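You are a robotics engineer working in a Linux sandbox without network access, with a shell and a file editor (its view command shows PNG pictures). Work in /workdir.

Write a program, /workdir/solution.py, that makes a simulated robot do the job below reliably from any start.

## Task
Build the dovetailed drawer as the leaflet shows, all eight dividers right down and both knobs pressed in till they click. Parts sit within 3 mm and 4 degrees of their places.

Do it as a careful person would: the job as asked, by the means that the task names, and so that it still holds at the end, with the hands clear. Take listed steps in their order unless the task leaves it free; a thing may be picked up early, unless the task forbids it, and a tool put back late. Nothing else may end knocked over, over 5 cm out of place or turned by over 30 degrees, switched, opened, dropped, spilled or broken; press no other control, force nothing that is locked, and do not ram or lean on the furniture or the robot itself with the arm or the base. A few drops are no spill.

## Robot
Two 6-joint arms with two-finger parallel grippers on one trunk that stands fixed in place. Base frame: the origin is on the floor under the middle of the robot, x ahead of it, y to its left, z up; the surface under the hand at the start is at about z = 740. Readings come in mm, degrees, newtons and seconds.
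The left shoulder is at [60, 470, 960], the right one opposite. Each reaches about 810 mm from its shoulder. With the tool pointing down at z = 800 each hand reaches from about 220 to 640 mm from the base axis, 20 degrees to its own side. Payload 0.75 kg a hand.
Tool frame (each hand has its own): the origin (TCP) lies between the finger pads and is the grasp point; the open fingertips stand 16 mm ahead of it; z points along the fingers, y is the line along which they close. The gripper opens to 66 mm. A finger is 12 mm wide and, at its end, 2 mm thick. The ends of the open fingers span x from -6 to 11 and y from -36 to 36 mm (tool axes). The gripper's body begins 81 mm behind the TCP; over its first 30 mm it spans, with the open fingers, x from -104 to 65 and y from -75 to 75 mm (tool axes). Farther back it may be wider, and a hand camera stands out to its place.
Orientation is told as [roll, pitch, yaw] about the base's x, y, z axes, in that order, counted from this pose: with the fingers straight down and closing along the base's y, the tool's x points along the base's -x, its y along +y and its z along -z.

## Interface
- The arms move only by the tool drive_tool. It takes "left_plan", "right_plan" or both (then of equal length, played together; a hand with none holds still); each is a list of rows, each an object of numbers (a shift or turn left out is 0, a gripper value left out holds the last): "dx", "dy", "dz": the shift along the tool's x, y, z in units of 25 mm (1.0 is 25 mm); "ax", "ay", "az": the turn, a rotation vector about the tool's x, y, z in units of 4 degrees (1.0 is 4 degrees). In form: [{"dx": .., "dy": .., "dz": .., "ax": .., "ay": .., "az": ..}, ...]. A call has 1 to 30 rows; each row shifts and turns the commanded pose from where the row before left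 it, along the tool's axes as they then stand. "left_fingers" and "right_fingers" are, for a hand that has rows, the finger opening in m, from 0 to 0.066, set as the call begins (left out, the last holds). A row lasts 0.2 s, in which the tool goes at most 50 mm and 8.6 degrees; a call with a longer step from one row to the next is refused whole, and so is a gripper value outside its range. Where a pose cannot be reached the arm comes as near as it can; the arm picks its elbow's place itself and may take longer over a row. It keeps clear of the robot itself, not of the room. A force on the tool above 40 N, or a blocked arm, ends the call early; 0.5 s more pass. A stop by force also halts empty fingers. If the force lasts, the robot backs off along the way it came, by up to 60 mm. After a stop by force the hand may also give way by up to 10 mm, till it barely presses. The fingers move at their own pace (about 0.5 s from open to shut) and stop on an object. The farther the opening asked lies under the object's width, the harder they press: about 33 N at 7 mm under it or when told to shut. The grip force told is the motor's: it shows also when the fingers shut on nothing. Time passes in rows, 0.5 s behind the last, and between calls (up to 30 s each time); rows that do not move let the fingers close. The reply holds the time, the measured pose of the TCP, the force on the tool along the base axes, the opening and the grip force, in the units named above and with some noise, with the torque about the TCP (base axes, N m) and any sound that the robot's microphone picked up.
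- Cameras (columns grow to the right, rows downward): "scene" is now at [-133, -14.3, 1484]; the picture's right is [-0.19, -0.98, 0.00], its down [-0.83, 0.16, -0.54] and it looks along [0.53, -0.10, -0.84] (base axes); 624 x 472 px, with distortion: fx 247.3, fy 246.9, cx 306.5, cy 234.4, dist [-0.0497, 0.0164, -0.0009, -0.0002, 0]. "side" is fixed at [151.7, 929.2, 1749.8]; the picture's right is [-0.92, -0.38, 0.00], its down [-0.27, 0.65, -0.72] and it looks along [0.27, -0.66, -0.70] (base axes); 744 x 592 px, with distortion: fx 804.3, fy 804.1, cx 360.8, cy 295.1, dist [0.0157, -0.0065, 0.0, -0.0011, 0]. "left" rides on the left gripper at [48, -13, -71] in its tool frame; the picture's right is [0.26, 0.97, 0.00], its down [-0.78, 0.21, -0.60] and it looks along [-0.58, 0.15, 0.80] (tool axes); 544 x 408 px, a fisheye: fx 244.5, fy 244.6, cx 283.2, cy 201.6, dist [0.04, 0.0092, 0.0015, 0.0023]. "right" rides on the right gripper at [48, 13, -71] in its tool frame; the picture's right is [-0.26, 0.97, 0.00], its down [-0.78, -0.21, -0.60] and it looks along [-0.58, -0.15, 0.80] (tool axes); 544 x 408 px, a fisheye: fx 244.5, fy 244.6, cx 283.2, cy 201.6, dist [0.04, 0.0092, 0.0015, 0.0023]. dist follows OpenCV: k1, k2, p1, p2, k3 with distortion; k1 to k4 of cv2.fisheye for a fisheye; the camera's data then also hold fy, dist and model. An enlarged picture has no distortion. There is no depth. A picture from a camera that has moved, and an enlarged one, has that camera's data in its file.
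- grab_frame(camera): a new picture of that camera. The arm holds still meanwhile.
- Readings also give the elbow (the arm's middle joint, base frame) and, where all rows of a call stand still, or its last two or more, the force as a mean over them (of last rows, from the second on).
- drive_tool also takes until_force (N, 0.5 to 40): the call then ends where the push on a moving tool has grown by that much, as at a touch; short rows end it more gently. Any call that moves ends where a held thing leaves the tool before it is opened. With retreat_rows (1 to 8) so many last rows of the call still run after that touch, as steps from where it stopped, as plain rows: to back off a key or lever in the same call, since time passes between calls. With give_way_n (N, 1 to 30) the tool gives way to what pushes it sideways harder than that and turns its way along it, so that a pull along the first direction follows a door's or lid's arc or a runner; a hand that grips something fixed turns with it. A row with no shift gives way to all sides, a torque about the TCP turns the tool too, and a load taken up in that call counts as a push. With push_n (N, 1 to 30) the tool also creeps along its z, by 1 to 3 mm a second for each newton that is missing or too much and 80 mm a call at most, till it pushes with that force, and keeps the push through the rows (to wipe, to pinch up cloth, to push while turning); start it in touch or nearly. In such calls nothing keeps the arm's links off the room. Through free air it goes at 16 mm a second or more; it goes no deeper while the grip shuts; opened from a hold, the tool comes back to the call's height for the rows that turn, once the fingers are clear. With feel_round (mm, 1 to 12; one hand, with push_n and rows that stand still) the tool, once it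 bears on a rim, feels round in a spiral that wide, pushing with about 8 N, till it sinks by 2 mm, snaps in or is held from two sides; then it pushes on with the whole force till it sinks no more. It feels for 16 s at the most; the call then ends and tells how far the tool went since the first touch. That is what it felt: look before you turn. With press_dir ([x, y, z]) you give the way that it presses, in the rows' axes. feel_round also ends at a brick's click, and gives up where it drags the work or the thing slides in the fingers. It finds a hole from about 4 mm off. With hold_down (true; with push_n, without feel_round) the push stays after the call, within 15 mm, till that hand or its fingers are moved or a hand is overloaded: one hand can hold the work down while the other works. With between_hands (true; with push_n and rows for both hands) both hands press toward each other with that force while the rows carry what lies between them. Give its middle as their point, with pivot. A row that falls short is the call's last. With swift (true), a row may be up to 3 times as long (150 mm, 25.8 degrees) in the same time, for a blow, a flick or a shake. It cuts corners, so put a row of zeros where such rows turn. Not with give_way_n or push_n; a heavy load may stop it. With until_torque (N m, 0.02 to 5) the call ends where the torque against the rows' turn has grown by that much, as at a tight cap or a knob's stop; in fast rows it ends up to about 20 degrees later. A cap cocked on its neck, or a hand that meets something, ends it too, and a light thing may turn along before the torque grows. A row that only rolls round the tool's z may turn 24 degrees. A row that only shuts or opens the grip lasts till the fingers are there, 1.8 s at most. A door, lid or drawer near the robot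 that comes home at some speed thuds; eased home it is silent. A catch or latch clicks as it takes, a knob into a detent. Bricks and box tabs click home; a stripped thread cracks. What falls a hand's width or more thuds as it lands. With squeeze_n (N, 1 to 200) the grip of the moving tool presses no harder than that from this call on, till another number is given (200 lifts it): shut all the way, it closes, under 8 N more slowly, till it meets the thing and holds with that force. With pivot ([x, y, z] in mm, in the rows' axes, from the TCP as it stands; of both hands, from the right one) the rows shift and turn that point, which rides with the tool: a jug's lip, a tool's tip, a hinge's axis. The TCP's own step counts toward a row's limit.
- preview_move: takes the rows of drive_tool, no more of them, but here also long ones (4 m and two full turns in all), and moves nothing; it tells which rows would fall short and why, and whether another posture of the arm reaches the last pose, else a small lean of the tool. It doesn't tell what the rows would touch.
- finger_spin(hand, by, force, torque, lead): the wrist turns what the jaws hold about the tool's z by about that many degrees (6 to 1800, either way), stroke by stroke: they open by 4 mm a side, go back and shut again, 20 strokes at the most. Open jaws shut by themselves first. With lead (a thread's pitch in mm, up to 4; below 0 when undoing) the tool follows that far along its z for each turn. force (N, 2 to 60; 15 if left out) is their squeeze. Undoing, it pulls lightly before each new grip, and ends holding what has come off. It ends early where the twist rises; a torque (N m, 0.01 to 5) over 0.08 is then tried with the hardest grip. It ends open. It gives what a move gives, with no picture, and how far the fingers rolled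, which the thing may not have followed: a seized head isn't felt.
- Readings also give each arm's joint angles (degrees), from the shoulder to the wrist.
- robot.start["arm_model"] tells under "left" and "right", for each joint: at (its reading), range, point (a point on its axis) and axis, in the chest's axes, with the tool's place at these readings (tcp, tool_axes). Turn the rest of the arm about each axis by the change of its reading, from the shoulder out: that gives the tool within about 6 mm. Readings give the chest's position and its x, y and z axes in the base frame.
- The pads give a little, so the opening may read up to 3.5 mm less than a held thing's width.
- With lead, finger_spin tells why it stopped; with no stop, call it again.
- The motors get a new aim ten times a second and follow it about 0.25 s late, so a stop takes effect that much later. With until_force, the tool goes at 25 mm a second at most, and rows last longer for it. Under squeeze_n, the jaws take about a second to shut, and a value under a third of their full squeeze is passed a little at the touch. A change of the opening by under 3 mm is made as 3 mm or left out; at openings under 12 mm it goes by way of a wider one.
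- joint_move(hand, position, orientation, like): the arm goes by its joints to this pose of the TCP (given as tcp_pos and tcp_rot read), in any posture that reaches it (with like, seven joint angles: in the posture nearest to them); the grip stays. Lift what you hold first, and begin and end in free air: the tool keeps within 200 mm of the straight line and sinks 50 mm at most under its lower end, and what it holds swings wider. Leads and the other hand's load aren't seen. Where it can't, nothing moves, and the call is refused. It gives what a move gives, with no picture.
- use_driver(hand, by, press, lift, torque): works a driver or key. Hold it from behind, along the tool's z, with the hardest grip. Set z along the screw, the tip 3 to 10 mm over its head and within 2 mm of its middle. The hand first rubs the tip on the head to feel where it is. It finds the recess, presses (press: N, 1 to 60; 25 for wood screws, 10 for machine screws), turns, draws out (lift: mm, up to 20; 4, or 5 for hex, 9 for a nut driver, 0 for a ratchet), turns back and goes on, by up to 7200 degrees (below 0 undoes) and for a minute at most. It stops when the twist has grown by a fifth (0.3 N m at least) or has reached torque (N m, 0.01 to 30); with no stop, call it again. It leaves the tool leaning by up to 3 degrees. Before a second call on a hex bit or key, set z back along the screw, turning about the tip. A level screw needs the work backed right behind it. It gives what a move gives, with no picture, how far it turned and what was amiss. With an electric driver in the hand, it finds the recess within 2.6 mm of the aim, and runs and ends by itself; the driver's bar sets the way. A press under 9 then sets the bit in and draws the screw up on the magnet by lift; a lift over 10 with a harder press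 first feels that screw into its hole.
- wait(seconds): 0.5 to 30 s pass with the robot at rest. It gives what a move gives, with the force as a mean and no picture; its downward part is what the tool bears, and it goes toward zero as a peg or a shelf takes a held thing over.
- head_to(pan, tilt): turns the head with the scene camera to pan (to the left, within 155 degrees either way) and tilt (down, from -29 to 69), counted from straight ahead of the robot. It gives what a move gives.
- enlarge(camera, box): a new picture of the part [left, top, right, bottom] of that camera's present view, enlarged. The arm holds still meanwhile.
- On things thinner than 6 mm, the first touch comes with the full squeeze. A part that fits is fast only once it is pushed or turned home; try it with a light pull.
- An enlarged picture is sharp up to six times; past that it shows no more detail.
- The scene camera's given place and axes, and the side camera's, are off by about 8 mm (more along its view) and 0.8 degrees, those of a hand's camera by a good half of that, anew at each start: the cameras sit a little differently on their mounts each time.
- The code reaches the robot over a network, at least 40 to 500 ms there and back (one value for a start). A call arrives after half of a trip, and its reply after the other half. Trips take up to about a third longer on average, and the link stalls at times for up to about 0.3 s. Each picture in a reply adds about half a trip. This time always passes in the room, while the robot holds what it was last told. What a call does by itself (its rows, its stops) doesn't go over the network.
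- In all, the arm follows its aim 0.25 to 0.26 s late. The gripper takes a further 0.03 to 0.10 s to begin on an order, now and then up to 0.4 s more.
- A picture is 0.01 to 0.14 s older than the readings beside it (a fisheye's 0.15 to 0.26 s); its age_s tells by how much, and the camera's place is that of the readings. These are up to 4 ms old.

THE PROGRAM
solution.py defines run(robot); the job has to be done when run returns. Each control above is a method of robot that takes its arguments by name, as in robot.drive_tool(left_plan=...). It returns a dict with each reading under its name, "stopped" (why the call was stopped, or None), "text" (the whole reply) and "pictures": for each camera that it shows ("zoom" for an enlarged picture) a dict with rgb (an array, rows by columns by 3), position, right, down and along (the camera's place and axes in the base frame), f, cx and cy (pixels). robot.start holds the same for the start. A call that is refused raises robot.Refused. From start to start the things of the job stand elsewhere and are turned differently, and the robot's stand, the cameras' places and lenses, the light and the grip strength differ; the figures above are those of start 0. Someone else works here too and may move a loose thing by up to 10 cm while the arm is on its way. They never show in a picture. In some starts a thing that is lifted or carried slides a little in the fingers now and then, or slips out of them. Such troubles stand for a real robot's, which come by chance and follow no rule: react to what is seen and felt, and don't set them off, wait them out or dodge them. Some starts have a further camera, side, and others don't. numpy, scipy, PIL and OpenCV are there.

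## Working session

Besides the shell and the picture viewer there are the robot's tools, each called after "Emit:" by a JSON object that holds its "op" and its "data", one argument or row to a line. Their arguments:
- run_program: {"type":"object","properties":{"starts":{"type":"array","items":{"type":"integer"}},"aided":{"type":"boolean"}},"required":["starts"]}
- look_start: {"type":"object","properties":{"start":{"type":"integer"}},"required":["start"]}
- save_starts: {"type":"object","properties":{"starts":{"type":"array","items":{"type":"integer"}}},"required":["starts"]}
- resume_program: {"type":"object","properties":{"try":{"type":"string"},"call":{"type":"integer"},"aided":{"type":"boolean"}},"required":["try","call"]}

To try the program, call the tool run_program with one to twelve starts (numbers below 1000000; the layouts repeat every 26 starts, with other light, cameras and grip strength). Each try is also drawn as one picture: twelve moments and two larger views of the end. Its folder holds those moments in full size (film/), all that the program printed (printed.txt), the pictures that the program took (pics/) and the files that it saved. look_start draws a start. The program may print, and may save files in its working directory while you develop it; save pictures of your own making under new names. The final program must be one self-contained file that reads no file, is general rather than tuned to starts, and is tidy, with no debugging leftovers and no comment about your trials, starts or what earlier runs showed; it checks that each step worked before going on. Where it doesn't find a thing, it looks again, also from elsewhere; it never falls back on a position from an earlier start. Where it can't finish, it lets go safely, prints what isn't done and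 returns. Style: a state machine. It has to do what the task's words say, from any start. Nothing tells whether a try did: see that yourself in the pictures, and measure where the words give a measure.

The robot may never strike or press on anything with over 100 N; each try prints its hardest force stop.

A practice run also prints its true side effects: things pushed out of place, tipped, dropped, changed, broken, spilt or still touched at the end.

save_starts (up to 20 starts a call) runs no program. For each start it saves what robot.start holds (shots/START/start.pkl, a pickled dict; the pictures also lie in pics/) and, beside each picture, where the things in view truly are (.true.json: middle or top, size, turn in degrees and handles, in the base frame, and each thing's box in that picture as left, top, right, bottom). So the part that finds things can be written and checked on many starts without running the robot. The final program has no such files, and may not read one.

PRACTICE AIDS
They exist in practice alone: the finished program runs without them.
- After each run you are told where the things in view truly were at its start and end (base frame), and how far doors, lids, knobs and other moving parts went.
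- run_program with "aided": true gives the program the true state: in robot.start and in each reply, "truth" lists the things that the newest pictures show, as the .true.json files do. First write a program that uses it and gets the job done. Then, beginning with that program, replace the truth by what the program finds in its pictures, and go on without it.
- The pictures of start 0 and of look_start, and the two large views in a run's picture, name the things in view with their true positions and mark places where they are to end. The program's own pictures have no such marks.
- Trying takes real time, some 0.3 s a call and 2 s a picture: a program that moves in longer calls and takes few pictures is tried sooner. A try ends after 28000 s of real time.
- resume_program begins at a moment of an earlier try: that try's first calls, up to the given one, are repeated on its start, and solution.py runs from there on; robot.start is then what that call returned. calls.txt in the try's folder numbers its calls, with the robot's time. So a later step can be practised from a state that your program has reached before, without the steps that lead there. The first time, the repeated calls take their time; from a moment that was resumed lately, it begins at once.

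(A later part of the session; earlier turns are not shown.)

```bash
cd /workdir; cat dev/c_vision.py
```

```text
# ---------------------------------------------------------------- pictures

class Frame:
    """A pose that a fit may move, such as a camera's; pictures taken from one place share it."""

    def __init__(self, T):
        self.T = T


def camera_pose(picture):
    axes = np.array([picture["right"], picture["down"], picture["along"]]).T
    return pose(picture["position"], Rotation.from_matrix(axes).as_matrix())


class View:
    """One picture with its lens. Screens are bodies that may hide things, but are not looked for."""

    def __init__(self, picture, camera, screens=()):
        self.camera, self.screens = camera, list(screens)
        self.rgb = cv2.GaussianBlur(picture["rgb"].astype(np.float32), (0, 0), 0.6)
        self.height, self.width = self.rgb.shape[:2]
        self.focal = np.array([picture["f"], picture.get("fy", picture["f"])])
        self.centre = np.array([picture["cx"], picture["cy"]]) + PIXEL_SHIFT
        self.model, self.dist = picture.get("model"), picture.get("dist")
        self.chamfer = None

    def pixels(self, points):
        """Columns and rows of base-frame points; far outside the picture for what the lens can't see."""
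        x, y, z = carry(inverse(self.camera.T), points).T
        k = self.dist
        if self.model == "fisheye":
            radius = np.hypot(x, y) + 1e-9
            angle = np.arctan2(radius, z)
            seen = angle < 66 * DEG
            scale = angle * np.polyval([k[3], k[2], k[1], k[0], 1], angle ** 2) / radius
            x, y = x * scale, y * scale
        else:
            seen = np.hypot(x, y) < 2.5 * z
            x, y = x / np.where(seen, z, 1e3), y / np.where(seen, z, 1e3)
            if self.model == "radial":
                r2 = x * x + y * y
                gain = np.polyval([k[4], k[1], k[0], 1], r2)
                x, y = (x * gain + 2 * k[2] * x * y + k[3] * (r2 + 2 * x * x),
                        y * gain + k[2] * (r2 + 2 * y * y) + 2 * k[3] * x * y)
        return np.where(seen[:, None], np.c_[x, y] * self.focal + self.centre, -1e4)

    def slopes(self, points):
        """How the pixels move with the points: n x 2 x 3."""
        here = self.pixels(points)
        return np.stack([self.pixels(points + 0.01 * e) - here for e in np.eye(3)], axis=2).clip(-1, 1) * 100

    def inside(self, uv, margin=0):
        return ((uv >= margin) & (uv < np.array([self.width, self.height]) - 1 - margin)).all(-1)

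    def colours(self, uv):
        """The picture at pixels given as rows x columns x 2."""
        uv = uv.astype(np.float32)
        return cv2.remap(self.rgb, uv[..., 0], uv[..., 1], cv2.INTER_LINEAR, borderMode=cv2.BORDER_REPLICATE)

    def edge_distances(self):
        """Pixels to the nearest edge, by its sort (outline, lit crease) and by the way that it faces."""
        if self.chamfer is None:
            smooth = cv2.GaussianBlur(self.rgb, (0, 0), 0.7)
            maps = []
            for feature, least in ((woodness(smooth), 0.03), (np.log(smooth.sum(2) + 60), 0.025)):
                gx, gy = (cv2.Sobel(feature, cv2.CV_32F, i, 1 - i) * 125 for i in (1, 0))
                found = cv2.Canny(gx.astype(np.int16), gy.astype(np.int16), least * 700, least * 1000, L2gradient=True) > 0
                facing = np.arctan2(-gy[found], -gx[found])
                for k in range(FACINGS):
                    blank = np.ones(found.shape, np.uint8)
                    blank[found] = np.abs(wrap(facing - k * 2 * np.pi / FACINGS)) > 22 * DEG
                    distance = cv2.distanceTransform(blank, cv2.DIST_L2, 3)
                    distance[[0, -1]] = distance[:, [0, -1]] = 255
                    maps.append(np.minimum(distance, 255).astype(np.uint8))
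            self.chamfer = np.array(maps)
        return self.chamfer

    def hits(self, bodies, points, grow=0.0):
        eye = self.camera.T[:3, 3]
        out = np.full(len(points), np.inf)
        for body in bodies:
            back = inverse(body.T)
            out = np.minimum(out, body.solid.first_hit(carry(back, eye), carry(back, points), grow))
        return out


PIXEL_SHIFT = -0.5
FACINGS = 16


def woodness(rgb):
    """Higher on every wood, pale or dark, than on the grey table and the robot."""
    rgb = rgb + 15
    return np.log(rgb[..., 0] / rgb[..., 2]) + 0.3 * np.log(rgb.sum(-1))


class Edges:
    """The points of a body's edges that a view should show, and the edges that it shows near them."""

    OUTLINE, LIT, OTHER = range(3)

    def __init__(self, view, body, others, spacing):
        self.view, self.body = view, body
        solid, axes, eye = body.solid, body.T[:3, :3], view.camera.T[:3, 3]
        sight = unit(carry(inverse(body.T), eye) - solid.point)
        facing1, facing2 = (sight * solid.normal1).sum(1), (sight * solid.normal2).sum(1)
        bend = (solid.normal1 * solid.normal2).sum(1)
        outline = np.minimum(facing1, facing2) < 0
        crease = ((bend < 0.85) | (bend > 0.9999)) & (body.kind != "finger")
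        keep = (np.maximum(facing1, facing2) > 0) & (outline | crease)
        points = carry(body.T, solid.point)
        uv = view.pixels(points)
        step = view.pixels(points + solid.along @ axes.T * 0.01) - uv
        length = np.linalg.norm(step, axis=1) * 100 * solid.STEP
        index = np.flatnonzero(keep & view.inside(uv, 4) & (solid.rank * spacing < length) & (length < 100))
        bodies = [body] + [b for b in others if b is not body]
        reach = np.linalg.norm(points[index] - eye, axis=1)
        index = index[(view.hits(bodies, points[index], -0.1) > 1 - 0.5 / reach)
                      & (view.hits(view.screens, points[index]) > 1)]

        # The normal points away from the face that is seen (of an outline) or lit (of a crease).
        up1, up2 = solid.normal1[index] @ axes[2], solid.normal2[index] @ axes[2]
        outline = outline[index]
        first = np.where(outline, facing1[index] > facing2[index], up1 >= up2)
        into = np.where(first[:, None], solid.into1[index], solid.into2[index]) @ axes.T
        points, slopes = points[index], view.slopes(points[index])
        normal = unit(step[index][:, ::-1] * (1, -1))
        normal *= -np.sign(np.einsum("ni,nij,nj->n", normal, slopes, into) + 1e-9)[:, None]
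        across = np.einsum("ni,nij->nj", normal, slopes)
        beyond = points + across * 3 / ((across ** 2).sum(1, keepdims=True) + 1e-9)
        clear = np.isinf(view.hits(bodies, beyond))
        lit = ~outline & ((np.abs(up1 - up2) > 0.5) | (bend[index] > 0.9999))
        self.sort = np.where(outline & clear, self.OUTLINE, np.where(lit, self.LIT, self.OTHER))
        self.local, self.normal, self.origin = solid.point[index], normal, uv[index]
        self.scale = np.linalg.norm(across, axis=1)

    def __len__(self):
        return len(self.local)

    def points(self):
        return carry(self.body.T, self.local)

    def search(self, radius):
        """Finds the four clearest edges across each point, within so many pixels."""
        steps = np.arange(-radius - 2, radius + 3)
        line = self.origin[:, None] + steps[:, None] * self.normal[:, None]
        tangent = self.normal[:, None, ::-1] * (1, -1)
        rgb = sum(self.view.colours(line + k * tangent) for k in (-1.5, 0, 1.5)) / 3
        change = rgb[:, :-2] - rgb[:, 2:]
        size = np.linalg.norm(change, axis=2)
        level = np.linalg.norm(rgb[:, 1:-1], axis=2) + 60
        light = rgb.sum(2)
        wood = -light if self.body.kind == "finger" else woodness(rgb)
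        agree = np.select([self.sort[:, None] == self.OUTLINE, self.sort[:, None] == self.LIT],
                          [wood[:, :-4] > wood[:, 4:], light[:, :-4] > light[:, 4:]], True)
        before, here, after = size[:, :-2], size[:, 1:-1], size[:, 2:]
        contrast = here / level[:, 1:-1]
        strength = contrast ** 2 / (contrast ** 2 + 0.08 ** 2) * np.where(agree, 1, 0.1)
        strength *= (here >= before) & (here > after) & self.view.inside(line[:, 2:-2], 1)
        offset = steps[2:-2] + 0.5 * (before - after) / (before - 2 * here + after - 1e-6)
        best = np.argsort(-strength, axis=1)[:, :4]
        self.strength = np.take_along_axis(strength, best, 1)
        self.offset = np.where(self.strength > 0, np.take_along_axis(offset, best, 1), 1e3)

    def misses(self):
        """Pixels from each point to each of the edges found across it."""
        return self.offset - ((self.view.pixels(self.points()) - self.origin) * self.normal).sum(1)[:, None]

    def support(self, tolerance=1.0):
        """From 0 to 1 for each point: how well the picture bears it out."""
        width = np.maximum(tolerance, 0.25 * self.scale)[:, None]
        return (self.strength * np.exp(-0.5 * (self.misses() / width) ** 2)).max(1)


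def leeway(shift=0.0, turn_deg=0.0):
    """Freedoms along and about three axes, each column as long as its likely size."""
    sizes = np.r_[np.ones(3) * shift, np.ones(3) * turn_deg * DEG]
    return np.diag(sizes)[:, sizes > 0]


class Fit:
    """Moves bodies and cameras, within given freedoms, till the bodies' edges lie on the pictures' edges."""

    def __init__(self, views, bodies, others=()):
        self.views, self.bodies = list(views), list(bodies)
        self.everything = self.bodies + [b for b in others if b not in self.bodies]
        self.groups, self.home, self.edges, self.frames = [], {}, [], []
        self.value, self.covariance = np.zeros(0), np.zeros((0, 0))

    def free(self, members, frame, freedoms):
        """Lets the members move together in the frame's axes; gives the place of the new unknowns."""
        columns = slice(len(self.value), len(self.value) + freedoms.shape[1])
        self.groups.append((list(members), frame.copy(), freedoms, columns))
        self.value = np.r_[self.value, np.zeros(freedoms.shape[1])]
        for member in members:
            self.home.setdefault(member, member.T)
        return columns

    def slide(self, members, shift, yaw_deg):
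        """Lets the members move together on the table."""
        T = self.home.get(members[0], members[0].T)
        frame = flat(*T[:3, 3], yaw_of(T))
        return self.free(members, frame, leeway(np.r_[np.ones(2) * shift, 0], np.array([0, 0, yaw_deg])))

    def apply(self, value):
        """Groups that were named first carry those named later."""
        self.value, self.frames = value, []
        moved = {member: np.eye(4) for member in self.home}
        for members, frame, freedoms, columns in self.groups:
            twist = freedoms @ value[columns]
            motion = frame @ pose(twist[:3], turn(twist[3:])) @ inverse(frame)
            self.frames.append(moved[members[0]] @ frame @ pose(twist[:3]))
            for member in members:
                moved[member] = moved[member] @ motion
        for member, motion in moved.items():
            member.T = motion @ self.home[member]

    def undo(self):
        self.apply(np.zeros(len(self.value)))

    def motion(self, points, body, camera=None):
        """How points of the body move against the camera with each freedom: n x 3 x freedoms."""
        out = np.zeros((len(points), 3, len(self.value)))
        for (members, _, freedoms, columns), frame in zip(self.groups, self.frames):
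            sign = (body in members) - (camera in members)
            if sign:
                shifts, spins = frame[:3, :3] @ freedoms[:3], frame[:3, :3] @ freedoms[3:]
                swing = np.cross(spins.T, (points - frame[:3, 3])[:, None]).transpose(0, 2, 1)
                out[:, :, columns] = sign * (shifts + swing)
        return out

    def gather(self, spacing):
        self.apply(self.value)
        found = [Edges(view, body, self.everything, spacing) for view in self.views for body in self.bodies]
        self.edges = [e for e in found if len(e)]
        return bool(self.edges)

    def pixel_motion(self, edges):
        points = edges.points()
        return edges.view.slopes(points) @ self.motion(points, edges.body, edges.view.camera)

    def seek(self, count=3000, tolerances=(10, 6, 4, 2.5), first=None):
        """A coarse search over the whole of the freedoms (or of the first ones), by a swarm of guesses."""
        if not self.gather(9):
            return self
        tables, stiffness = [], 0
        stride = 1 + sum(len(e) for e in self.edges) // 700
        for edges in self.edges:
            use = np.flatnonzero(edges.sort != Edges.OTHER)[::stride]
            layer = np.round(np.arctan2(edges.normal[use, 1], edges.normal[use, 0]) / (2 * np.pi) * FACINGS)
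            J = self.pixel_motion(edges)[use, :, :first].astype(np.float32)
            if edges.body.kind == "finger":
                layer = (layer + FACINGS / 2) % FACINGS + FACINGS
            else:
                layer = layer % FACINGS + FACINGS * edges.sort[use]
            tables.append((edges.view, layer.astype(int), edges.origin[use], J))
            across = np.einsum("ni,nij->nj", edges.normal[use], J)
            stiffness = stiffness + across.T @ across
        total = max(1, sum(len(table[1]) for table in tables))
        dice, start = np.random.default_rng(0), self.value[:first]
        swarm = dice.normal(size=(count, len(start))) * dice.uniform(0.3, 1.5, (count, 1))
        swarm[0] = start
        for tolerance in tolerances:
            score = -0.003 * (swarm ** 2).sum(1) * total
            step = (swarm - start).astype(np.float32).T
            for view, layer, origin, J in tables:
                u = (origin[:, :1] + 0.5 + J[:, 0] @ step).clip(0, view.width - 1).astype(int)
                v = (origin[:, 1:] + 0.5 + J[:, 1] @ step).clip(0, view.height - 1).astype(int)
                worth = np.maximum(0, 1 - np.arange(256, dtype=np.float32) / tolerance)
                score += worth[view.edge_distances()[layer[:, None], v, u]].sum(0)
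            best = swarm[np.argsort(-score)[:40]]
            spread = np.linalg.inv(2 * np.eye(len(start)) + stiffness / total / (0.4 * tolerance) ** 2)
            noise = dice.normal(size=(count // 3, len(start))) @ np.linalg.cholesky(spread).T
            swarm = np.vstack([best, best[np.arange(len(noise)) % len(best)] + noise * dice.uniform(0.2, 1, (len(noise), 1))])
        self.apply(np.r_[swarm[0], self.value[len(start):]])
        return self

    def refine(self, widths=(6, 3, 1.5, 0.8)):
        """Pulls each point to the edges near it, with a reach (in pixels) that narrows step by step."""
        self.covariance = np.eye(len(self.value))
        for stage, width in enumerate(widths):
            if stage in (0, len(widths) - 2):
                if not self.gather(5):
                    return self
                for edges in self.edges:
                    edges.search(int(2.5 * width + 3))
            rows = [np.einsum("ni,nij->nj", e.normal, self.pixel_motion(e)) for e in self.edges]
            for _ in range(5):
                normal, pull = np.eye(len(self.value)), -self.value
                for edges, J in zip(self.edges, rows):
                    reach = np.maximum(width, 0.2 * edges.scale)
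                    miss = edges.misses()
                    odds = edges.strength * np.exp(-0.5 * (miss / reach[:, None]) ** 2)
                    odds /= odds.sum(1, keepdims=True) + 0.15
                    trust = np.where(edges.sort == Edges.OTHER, 0.15, 0.3) / reach ** 2
                    normal += (J.T * (trust * odds.sum(1))) @ J
                    pull += J.T @ (trust * (odds * miss).sum(1))
                self.apply(self.value + np.linalg.solve(normal, pull))
            self.covariance = np.linalg.inv(normal)
        return self

    def solve(self, first=None, bias=0.0):
        """Refines both from the start and from a search, and keeps the better; the bias favours the first."""
        results = []
        for search in (False, True):
            self.undo()
            fit = self.seek(first=first).refine() if search else self.refine((3, 2, 1.2, 0.8))
            results.append((fit.support()[0] - 0.001 * self.value @ self.value - bias * search,
                            self.value, self.edges, self.covariance))
        _, value, self.edges, self.covariance = max(results, key=lambda result: result[0])
        self.apply(value)
        return self

    def support(self, bodies=None, view=None):
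        """The share of the expected edge points that the pictures bear out, and their number."""
        parts = [e.support() for e in self.edges if (bodies is None or e.body in bodies) and view in (None, e.view)]
        scores = np.concatenate(parts) if parts else np.zeros(0)
        return scores.sum() / max(len(scores), 1), len(scores)
```

```bash
cd /workdir; cat dev/d_arm.py dev/e_find.py
```

```text
# ---------------------------------------------------------------- arms

DOWN = np.diag([-1.0, 1.0, -1.0])
REACH = 588.0
OVERHEAD = TABLE + WALL + 24
JOINT_LOW = np.array([-170, -85, 12, -165, 8, -171]) * DEG
JOINT_HIGH = np.array([170, 77, 160, 165, 122, 171]) * DEG


def tool_pose(reply, hand):
    axes = Rotation.from_euler("xyz", reply[hand + "_tcp_rot"], degrees=True).as_matrix()
    return pose(reply[hand + "_tcp_pos"], axes @ DOWN)


class Chain:
    """An arm's joints: waist, shoulder, elbow, forearm roll, wrist pitch and wrist roll, all 0 when upright."""

    AXES = (EZ, EY, EY, EZ, EY, EZ)

    def __init__(self, start, hand):
        model = start["arm_model"][hand]
        points = np.array(model["point"] + [model["tcp"]])[[1, 3, 5, 7]]
        self.shoulder = points[0] + start["chest position"]
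        self.upper, self.fore, self.palm = np.linalg.norm(np.diff(points, axis=0), axis=1)

    def frames(self, q):
        """The frame of each link, and last that of the tool."""
        T, out = pose(self.shoulder), []
        for axis, angle, length in zip(self.AXES, q, (0, self.upper, self.fore, 0, 0, self.palm)):
            T = T @ pose(axes=turn(axis * angle))
            out.append(T)
            T = T @ pose(EZ * length)
        return out + [T]

    def tool(self, q):
        return self.frames(q)[-1]

    def jacobian(self, q):
        """Shift and turn of the tool for each joint, in the base's axes."""
        *links, tool = self.frames(q)
        axes = np.array([T[:3, :3] @ axis for T, axis in zip(links, self.AXES)])
        return np.vstack([np.cross(axes, tool[:3, 3] - np.array(links)[:, :3, 3]).T, axes.T])

    def joints(self, T):
        x, y, z = T[:3, 3] - self.palm * T[:3, 2] - self.shoulder
        reach = np.linalg.norm((x, y, z))
        elbow = np.arccos(np.clip((reach ** 2 - self.upper ** 2 - self.fore ** 2) / (2 * self.upper * self.fore), -1, 1))
        shoulder = np.arctan2(np.hypot(x, y), z) - np.arctan2(self.fore * np.sin(elbow), self.upper + self.fore * np.cos(elbow))
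        waist = np.arctan2(y, x)
        M = (turn(EZ * waist) @ turn(EY * (shoulder + elbow))).T @ T[:3, :3]
        return np.array([waist, shoulder, elbow, np.arctan2(M[1, 2], M[0, 2]), np.arccos(np.clip(M[2, 2], -1, 1)),
                         np.arctan2(M[2, 1], -M[2, 0])])


class Trouble(Exception):
    """A step did not go as it should."""


class Calibration:
    """Where the tool truly is at given joint readings; a Kalman filter learns it from the hand camera."""

    # Shift and tilt of the arm's foot, joint offsets, sag of the links, shift and turn of the tool.
    SPREAD = np.r_[12, 12, 5, [0.5 * DEG] * 2, np.array([1, 0.6, 0.6, 1, 1, 2]) * DEG, [0.6 * DEG] * 4, [3] * 3, [2 * DEG] * 3]
    DRIFT = np.r_[[0.7] * 3, np.zeros(12), [0.3] * 3, [0.25 * DEG] * 3]

    def __init__(self, chain):
        self.chain, self.state, self.covariance = chain, np.zeros(len(self.SPREAD)), np.diag(self.SPREAD ** 2)
        self.last = None

    def tool(self, q, state=None):
        s = self.state if state is None else state
        upper, fore, hand = np.sin(np.cumsum(q[[1, 2, 4]]))
        sag = np.array([0, s[11] * upper + s[12] * fore, s[13] * fore, 0, s[14] * hand, 0])
        foot = pose(s[:3]) @ about(self.chain.shoulder, (s[3], s[4], 0))
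        return foot @ self.chain.tool(q + s[5:11] + sag) @ pose(s[15:18], turn(s[18:21]))

    def joints(self, T):
        """The readings at which the tool is truly at this pose."""
        q = self.chain.joints(T)
        for _ in range(4):
            q = self.chain.joints(T @ inverse(self.tool(q)) @ self.chain.tool(q))
        return q

    def doubt(self, q):
        """The freedoms of the tool's pose at these readings, about its place and in the base's axes."""
        if self.last is not None:
            way = np.linalg.norm((q - self.last) * (1, 1, 1, 0.5, 0.5, 0.3))
            self.covariance += np.diag(self.DRIFT ** 2) * min(1.0, 0.03 + way / (40 * DEG))
        self.last, here = q, self.tool(q)
        steps = np.diag(self.SPREAD) * 0.01
        slope = np.array([twist(here, self.tool(q, self.state + step)) / step.sum() for step in steps]).T
        freedoms = np.linalg.cholesky(slope @ self.covariance @ slope.T)
        self.gain = np.linalg.solve(freedoms, slope @ self.covariance).T
        self.freedoms = freedoms
        return freedoms

    def learn(self, T, covariance):
        """Takes in the pose that a fit has found within the freedoms last given."""
        for _ in range(3):
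            self.state = self.state + self.gain @ np.linalg.solve(self.freedoms, twist(self.tool(self.last), T))
        self.covariance = self.covariance - self.gain @ (np.eye(6) - covariance) @ self.gain.T


class Arm:
    """Moves a tool to true poses: the aims that it sends allow for the joints' sag and friction."""

    STILL = np.array([0.012, 0.06, 0.04, 0.03, 0.03, 0.02]) * DEG
    MOST_BIAS = np.r_[[9.0] * 3, [1.5 * DEG] * 3]

    def __init__(self, rig, hand):
        self.rig, self.hand, self.side = rig, hand, 1 if hand == "left" else -1
        self.chain = Chain(rig.reply, hand)
        self.calibration = Calibration(self.chain)
        self.q = self.chain.joints(tool_pose(rig.reply, hand))
        self.aim = self.chain.tool(self.q)
        self.wanted, self.heading, self.bias = self.q, np.ones(6), np.zeros(6)
        self.given_mount, self.pictures = inverse(self.aim) @ camera_pose(rig.reply["pictures"][hand]), 1
        self.mount = self.find_mount(rig.reply["pictures"][hand])
        self.held, self.grip = None, np.eye(4)
        self.rest = flat(330, self.side * 560, 1040, self.side * 20 * DEG) @ pose(axes=DOWN)

    def find_mount(self, picture):
        """The camera's true pose on the tool, from the fingers in its picture."""
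        camera = Frame(self.given_mount)
        fit = Fit([View(picture, camera)], self.fingers(np.eye(4), BLADES, "finger"))
        fit.free([camera], camera.T, leeway(4, 0.3))
        if fit.seek().refine((3, 2, 1, 0.8)).support()[0] < 0.6:
            fit.undo()
        return camera.T

    @property
    def pose(self):
        return self.calibration.tool(self.q)

    @property
    def planned(self):
        return self.calibration.tool(self.wanted)

    @property
    def opening(self):
        return self.rig.reply[self.hand + "_width"]

    @property
    def squeeze(self):
        return self.rig.reply[self.hand + "_finger_force"]

    def grips(self, part):
        return -4.5 < self.opening - THICKNESS[part.kind] < 1.5

    def read(self, T):
        """Takes in a new reading of the tool's pose."""
        self.q = self.chain.joints(T)
        if self.held:
            self.held.T = self.pose @ self.grip

    def read_camera(self, T):
        """Takes in the camera's pose, which is newer than the last reading; the two agree on average."""
        self.pictures += 1
        seen = inverse(tool_pose(self.rig.reply, self.hand)) @ T
        self.given_mount = between(self.given_mount, seen, 1 / self.pictures)
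        self.read(T @ inverse(self.given_mount))

    def fingers(self, T, solids=FINGERS, kind="arm"):
        return [Body(kind, T @ pose(EY * side * self.opening / 2), solids[side]) for side in (-1, 1)]

    def bodies(self):
        links = self.chain.frames(self.q)
        return self.fingers(self.pose) + [Body("arm", self.pose, PALM)] + [Body("arm", links[k], LINK) for k in (1, 2)]

    def aim_for(self, q, heading):
        """The commanded pose that brings the joints to these readings when they come in these directions."""
        upper, fore = np.sin(np.cumsum(q[1:3]))
        load = 0.55 * upper + 0.45 * fore
        sag = np.array([0, 1.9 * load, 0.4, 0, 0, 0])
        friction = np.array([0.12, 0.25 + 1.15 * load, 0.43, 0.13, 0.16, 0.15])
        return nudged(self.chain.tool(q - (sag - heading * friction) * DEG), self.bias)

    def send(self, aims, opening=None, **options):
        """Plays commanded poses; gives the reason if the arm was stopped."""
        rows = []
        for aim in aims:
            start, (distance, angle) = self.aim, apart(self.aim, aim)
            count = int(max(distance / 48, angle / (8.3 * DEG))) + 1
            for k in range(1, count + 1):
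                step = inverse(self.aim) @ between(start, aim, k / count)
                rows.append(dict(zip(("dx", "dy", "dz", "ax", "ay", "az"),
                                     np.r_[step[:3, 3] / 25, turn_of(step) / (4 * DEG)].tolist())))
                self.aim = between(start, aim, k / count)
        if opening is not None:
            options[self.hand + "_fingers"] = float(np.clip(opening, 0, 66)) / 1000
        for k in range(0, len(rows), 30):
            reply = self.rig.call("drive_tool", **{self.hand + "_plan": rows[k:k + 30]}, **options)
            if reply["stopped"] or "out of reach" in reply["text"]:
                self.wanted, self.aim = self.q, self.chain.tool(self.q)
                return reply["stopped"] or "out of reach"
        return None

    def follow(self, path, opening=None, learning=0.3):
        """Goes through these joint readings, one a row. Coming down in free air, it learns by how much it misses."""
        aims = []
        for q in path:
            moves = np.abs(q - self.wanted) > self.STILL
            self.heading = np.where(moves, np.sign(q - self.wanted), self.heading)
            self.wanted = np.where(moves, q, self.wanted)
            aims.append(self.aim_for(q, self.heading))
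        self.wanted = path[-1]
        stopped = self.send(aims + aims[-1:], opening)
        if stopped:
            raise Trouble(f"the {self.hand} arm was stopped: {stopped}")
        if self.heading[1] > 0:
            miss = twist(self.chain.tool(self.q), self.chain.tool(self.wanted))
            self.bias = np.clip(self.bias + learning * miss, -self.MOST_BIAS, self.MOST_BIAS)

    def straight(self, start, goal, step):
        """The joint readings along a straight line between true poses, so many mm apart."""
        distance, angle = apart(start, goal)
        count = int(max(distance, angle * 250) / step) + 1
        return [self.joints(between(start, goal, k / count)) for k in range(1, count + 1)]

    def joints(self, T):
        return np.clip(self.calibration.joints(self.in_reach(T)), JOINT_LOW, JOINT_HIGH)

    def line(self, goal, step=20.0, **options):
        self.follow(self.straight(self.planned, goal, step), **options)

    def home_in(self, via, goal, tolerance, tries=5):
        """Comes to the goal by the same short way again and again, till it ends within the tolerance."""
        limits = np.r_[tolerance, tolerance, max(tolerance, 0.8), [0.7 * tolerance * DEG] * 3]
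        for k in range(tries):
            self.follow(self.straight(self.planned, via, 5) + self.straight(via, goal, 1.5), learning=0)
            miss = twist(self.pose, self.planned)
            if np.abs(miss / limits).max() < 1 + k / 4:
                break
            self.bias = np.clip(self.bias + 0.6 * miss, -self.MOST_BIAS, self.MOST_BIAS)

    @staticmethod
    def miss_between(A, B):
        return np.linalg.norm(twist(A, B) * (1, 1, 0.5, 50, 50, 100))

    def in_reach(self, T):
        """The pose, drawn toward the shoulder where it lies too far out."""
        wrist = T[:3, 3] - T[:3, 2] * self.chain.palm - self.chain.shoulder
        return pose(-unit(wrist * (1, 1, 0)) * max(0, np.linalg.norm(wrist) - REACH - 8)) @ T

    def lowest(self, T):
        """The height of the lowest point of the fingers and their load, with the tool at this pose."""
        points = [carry(T, box([0], (-33, 33), [TIP]))] + ([Body(self.held.kind, T @ self.grip).corners()] if self.held else [])
        return np.vstack(points)[:, 2].min()

    def overhead(self, T):
        """The pose raised till the hand and its load pass over everything on the table."""
        return lifted(T, max(0, OVERHEAD - self.lowest(T)))

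    def travel(self, goal, opening=None):
        """Rises, goes across on the near side of the table, and comes down at the goal."""
        start = self.planned
        up, over = self.overhead(start), self.overhead(goal)
        marks = [up[:3, 3], over[:3, 3]]
        if np.linalg.norm(marks[0] - marks[1]) > 150:
            marks[1:1] = [np.r_[min(mark[0], 470), mark[1:]] for mark in marks]
        way = np.cumsum([0] + [np.linalg.norm(b - a) + 1e-6 for a, b in zip(marks, marks[1:])])
        swing = np.linspace(*(self.calibration.joints(self.in_reach(T)) for T in (up, over)), 9)
        yaws = np.unwrap([np.arctan2(*self.calibration.tool(q)[1::-1, 1]) for q in swing])
        yaw = yaws[-1] - yaws[0]
        count = int(max(way[-1] / 28, abs(yaw) / (5 * DEG), np.ptp(swing, axis=0).max() / (6 * DEG))) + 4
        path = self.straight(start, up, 20.0)
        for share in (1 - np.cos(np.linspace(0, np.pi, count)[1:])) / 2:
            axes = turn(EZ * yaw * share) @ between(up, pose(axes=turn(-EZ * yaw)) @ over, share)[:3, :3]
            place = np.array([np.interp(share * way[-1], way, axis) for axis in np.transpose(marks)])
            path.append(self.joints(self.overhead(pose(place, axes))))
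        self.follow(path + self.straight(over, goal, 20.0), opening=opening)

    def strain(self, T):
        """0 for a pose that is reached with ease."""
        q = self.calibration.joints(T)
        wrist = np.linalg.norm(self.chain.frames(q)[4][:3, 3] - self.chain.shoulder)
        beyond = np.maximum(JOINT_LOW + 12 * DEG - q, q - JOINT_HIGH + 12 * DEG).clip(0)[[0, 1, 3, 4, 5]]
        return (((beyond / (3 * DEG)) ** 2).sum() + (max(0, wrist - REACH + 45) / 30) ** 2 + (max(0, wrist - REACH) / 2) ** 2
                + self.miss_between(self.calibration.tool(q), T))

    def jump(self, goal):
        """Goes by the robot's own joint move, after which the commanded pose is known exactly."""
        q, self.bias = self.joints(goal), np.zeros(6)
        self.heading = np.where(np.abs(q - self.wanted) > 0.5 * DEG, np.sign(q - self.wanted), self.heading)
        aim = self.aim_for(q, self.heading)
        angles = Rotation.from_matrix(aim[:3, :3] @ DOWN).as_euler("xyz", degrees=True)
        self.rig.call("joint_move", hand=self.hand, position=aim[:3, 3].tolist(), orientation=angles.tolist(),
                      like=list(self.rig.reply[self.hand + "_joint angles"]))
        self.wanted, self.aim = q, aim

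    def back_off(self, shift):
        """Leaves what the tool has pressed on, from wherever the robot's own pressing has left its aim."""
        self.send([pose(shift * share) @ self.aim for share in np.linspace(0.2, 1, 5)])
        self.jump(self.pose)

    def set_fingers(self, opening, rows=4):
        self.send([self.aim] * rows, opening)


class Rig:
    """The robot with its newest readings."""

    def __init__(self, robot):
        self.robot, self.reply = robot, robot.start
        self.left, self.right = self.arms = Arm(self, "left"), Arm(self, "right")

    def call(self, control, **arguments):
        try:
            self.reply = getattr(self.robot, control)(**arguments)
        except self.robot.Refused as refusal:
            raise Trouble(f"{control} was refused: {refusal}") from None
        for arm in self.arms:
            arm.read(tool_pose(self.reply, arm.hand))
        return self.reply

    def picture(self, camera, box=None):
        if box is None:
            return self.robot.grab_frame(camera=camera)["pictures"][camera]
        return self.robot.enlarge(camera=camera, box=[int(v) for v in box])["pictures"]["zoom"]


# ---------------------------------------------------------------- searching the table

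class TopView:
    """Pictures laid flat on planes over the table, in which the outlines of upright boxes are searched."""

    CELL, WAYS, RIM = 2.0, 24, 90

    def __init__(self, views, low, high, table_rim=None):
        self.views, self.low = views, np.array(low, float)
        self.size = np.ceil((np.array(high) - low) / self.CELL).astype(int)
        cells = np.mgrid[-self.RIM:self.size[0] + self.RIM, -self.RIM:self.size[1] + self.RIM]
        self.grid, self.planes = cells.transpose(1, 2, 0) * self.CELL + low, {}
        angles = np.arange(self.WAYS) * 2 * np.pi / self.WAYS
        self.normals = np.c_[np.cos(angles), np.sin(angles)].astype(np.float32)
        self.turned_away = np.moveaxis((self.grid - views[0].camera.T[:2, 3]) @ self.normals.T > 0, 2, 0)
        self.table_rim = self.grey_patch() if table_rim is None else table_rim
        self.on_table = self.filled([self.table_rim], self.low, self.size)

    def flatten(self, z):
        """The colours on a plane, how wooden they are, and where the pictures show them."""
        shape = self.grid.shape[:2]
        points = np.c_[self.grid.reshape(-1, 2), np.full(shape[0] * shape[1], z)]
        rgb, margin = np.zeros(shape + (3,), np.float32), np.zeros(shape)
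        for view in self.views:
            uv = view.pixels(points).reshape(*shape, 2)
            room = np.minimum(uv, np.array([view.width, view.height]) - uv).min(2)
            rgb[room > margin] = view.colours(uv)[room > margin]
            margin = np.maximum(margin, room)
        warmth = cv2.blur(np.log((rgb[..., 0] + 15) / (rgb[..., 2] + 15)), (3, 3))
        table = np.percentile(warmth[margin > 0], 25) if margin.any() else 0
        return rgb, np.clip((warmth - np.float32(table) - 0.05) / 0.15, 0, 1), margin > 4

    def grey_patch(self):
        """The rim of the largest grey patch."""
        _, wood, seen = self.flatten(TABLE)
        inner = np.s_[self.RIM:-self.RIM, self.RIM:-self.RIM]
        grey = cv2.erode(((wood < 0.5) & seen)[inner].astype(np.uint8), np.ones((7, 7)))
        _, labels, stats, _ = cv2.connectedComponentsWithStats(grey)
        if len(stats) < 2:
            raise Trouble("the table is not to be seen")
        points = self.grid[inner][labels == 1 + np.argmax(stats[1:, cv2.CC_STAT_AREA])]
        return points[ConvexHull(points).vertices]

    @classmethod
    def filled(cls, polygons, low, size):
        """A map of cells that is 1 inside these convex polygons."""
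        out = np.zeros(size, np.uint8)
        for corners in polygons:
            cells = np.round((corners[:, :2] - low) / cls.CELL).astype(np.int32)
            cv2.fillConvexPoly(out, cv2.convexHull(cells[:, ::-1].copy()), 1)
        return out

    def plane(self, z):
        """How clearly wood ends at each cell, for each way that its edge may face."""
        if z not in self.planes:
            rgb, wood, seen = self.flatten(z)
            light = np.log(rgb.sum(2) + 60)
            out = np.zeros(self.turned_away.shape, np.float32)
            for weight, feature, size in ((170, woodness(rgb), 0.1), (85, light, 0.06)):
                slope = np.stack([cv2.Sobel(feature, cv2.CV_32F, i, 1 - i) / -4 for i in (0, 1)], axis=2)
                strength = (slope ** 2).sum(2)
                along = np.moveaxis(unit(slope) @ self.normals.T, 2, 0)
                share = along * along if feature is light else np.maximum(along, 0) ** 2
                out += weight * strength / (strength + size ** 2) * (share * share) ** 2
            self.planes[z] = (out * cv2.dilate(wood, np.ones((15, 15))) * seen).astype(np.uint8)
        return self.planes[z]

    def search(self, members, count):
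        """The likeliest poses of the first member; they may be half a turn off."""
        samples, layers = [], {}
        for body in members:
            if body.kind == "knob":
                continue
            (length, width), T = body.solid.high[:2], inverse(members[0].T) @ body.T
            foot, top = round(body.T[2, 3]), round(body.T[2, 3] + body.solid.top)
            if (foot, top) not in layers:
                layers[foot, top] = np.where(self.turned_away, self.plane(top), self.plane(foot))
            for k in range(4):
                out, along = (length, width) if k % 2 == 0 else (width, length)
                side = T @ flat(0, 0, 0, k * np.pi / 2)
                for s in np.linspace(-0.9, 0.9, int((8 + along / 8) / len(members) ** 0.6)):
                    samples.append((layers[foot, top], carry(side, (out, s * along, 0)), yaw_of(side)))
        maps, points, ways = zip(*samples)
        best, best_yaw = np.zeros(self.size, np.uint16), np.zeros(self.size)
        for yaw in np.arange(0, np.pi, 1.2 * self.CELL / np.abs(points).max()):
            cells = np.round(carry(flat(0, 0, 0, yaw), points)[:, :2] / self.CELL).astype(int) + self.RIM
            facings = np.round((np.array(ways) + yaw) / (2 * np.pi) * self.WAYS).astype(int) % self.WAYS
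            score = np.zeros(self.size, np.uint16)
            for layer, (i, j), facing in zip(maps, cells, facings):
                score += layer[facing, i:i + self.size[0], j:j + self.size[1]]
            best_yaw[score > best] = yaw
            best = np.maximum(best, score)
        best *= self.on_table
        peaks = np.argwhere((best == cv2.dilate(best, np.ones((11, 11)))) & (best > 0))
        peaks = peaks[np.argsort(-best[tuple(peaks.T)].astype(int))[:count]]
        return [flat(*(self.low + peak * self.CELL), members[0].T[2, 3], best_yaw[tuple(peak)]) for peak in peaks]


def put(members, T):
    """Moves bodies together, the first one to this pose."""
    motion = T @ inverse(members[0].T)
    for body in members:
        body.T = motion @ body.T


def overlap(body, others):
    """Whether the body reaches into any of the others."""
    low, high = body.solid.low + 3, body.solid.high - 3
    points = carry(body.T, np.stack(np.meshgrid(*np.linspace(low, high, 9).T), -1).reshape(-1, 3))
    return any(other.solid.depth(carry(inverse(other.T), points)).min() < 0 for other in others)


def fit_either_way(views, members, others, distance=0.0, flips=(0, np.pi)):
    """Fits the members as they stand and turned end for end, and leaves them the better way; gives the support.

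    The camera's distance from them may be in doubt by so many mm."""
    start, camera, results = members[0].T, views[0].camera, []
    for flip in flips:
        put(members, start @ flat(0, 0, 0, flip))
        fit, place = Fit(views, members, others), camera.T
        fit.slide(members, (12, 4), 2)
        fit.free([camera], np.eye(4), np.r_[unit(start[:3, 3] - place[:3, 3]) * distance, 0, 0, 0][:, None])
        support, points = fit.seek(1500, (5, 3, 2)).refine((2, 1.5, 1)).support()
        results.append(((support - 0.45) * points, support * points / (points + 30), members[0].T))
        camera.T = place
    _, support, best = max(results, key=lambda result: result[0])
    put(members, best)
    return support


def find(top, members, others, count, distance=0.0, known=False, turnable=True):
    """Puts the members where the pictures bear them out best, clear of the others; gives the support.

    Their last place is tried too if it is known; if they are not turnable, they keep about their heading."""
    last = members[0].T
    results = [(0.0, last)]
    for guess in [last] * known + top.search(members, 60):
        put(members, guess)
        if len(results) <= count + known and not overlap(members[0], others):
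            flips = (0, np.pi) if turnable else [np.pi * (apart(guess, last)[1] > np.pi / 2)]
            support = fit_either_way(top.views, members, others, distance, flips)
            results.append((0.0 if overlap(members[0], others) else support, members[0].T))
    support, best = max(results, key=lambda result: result[0])
    put(members, best)
    return support
```

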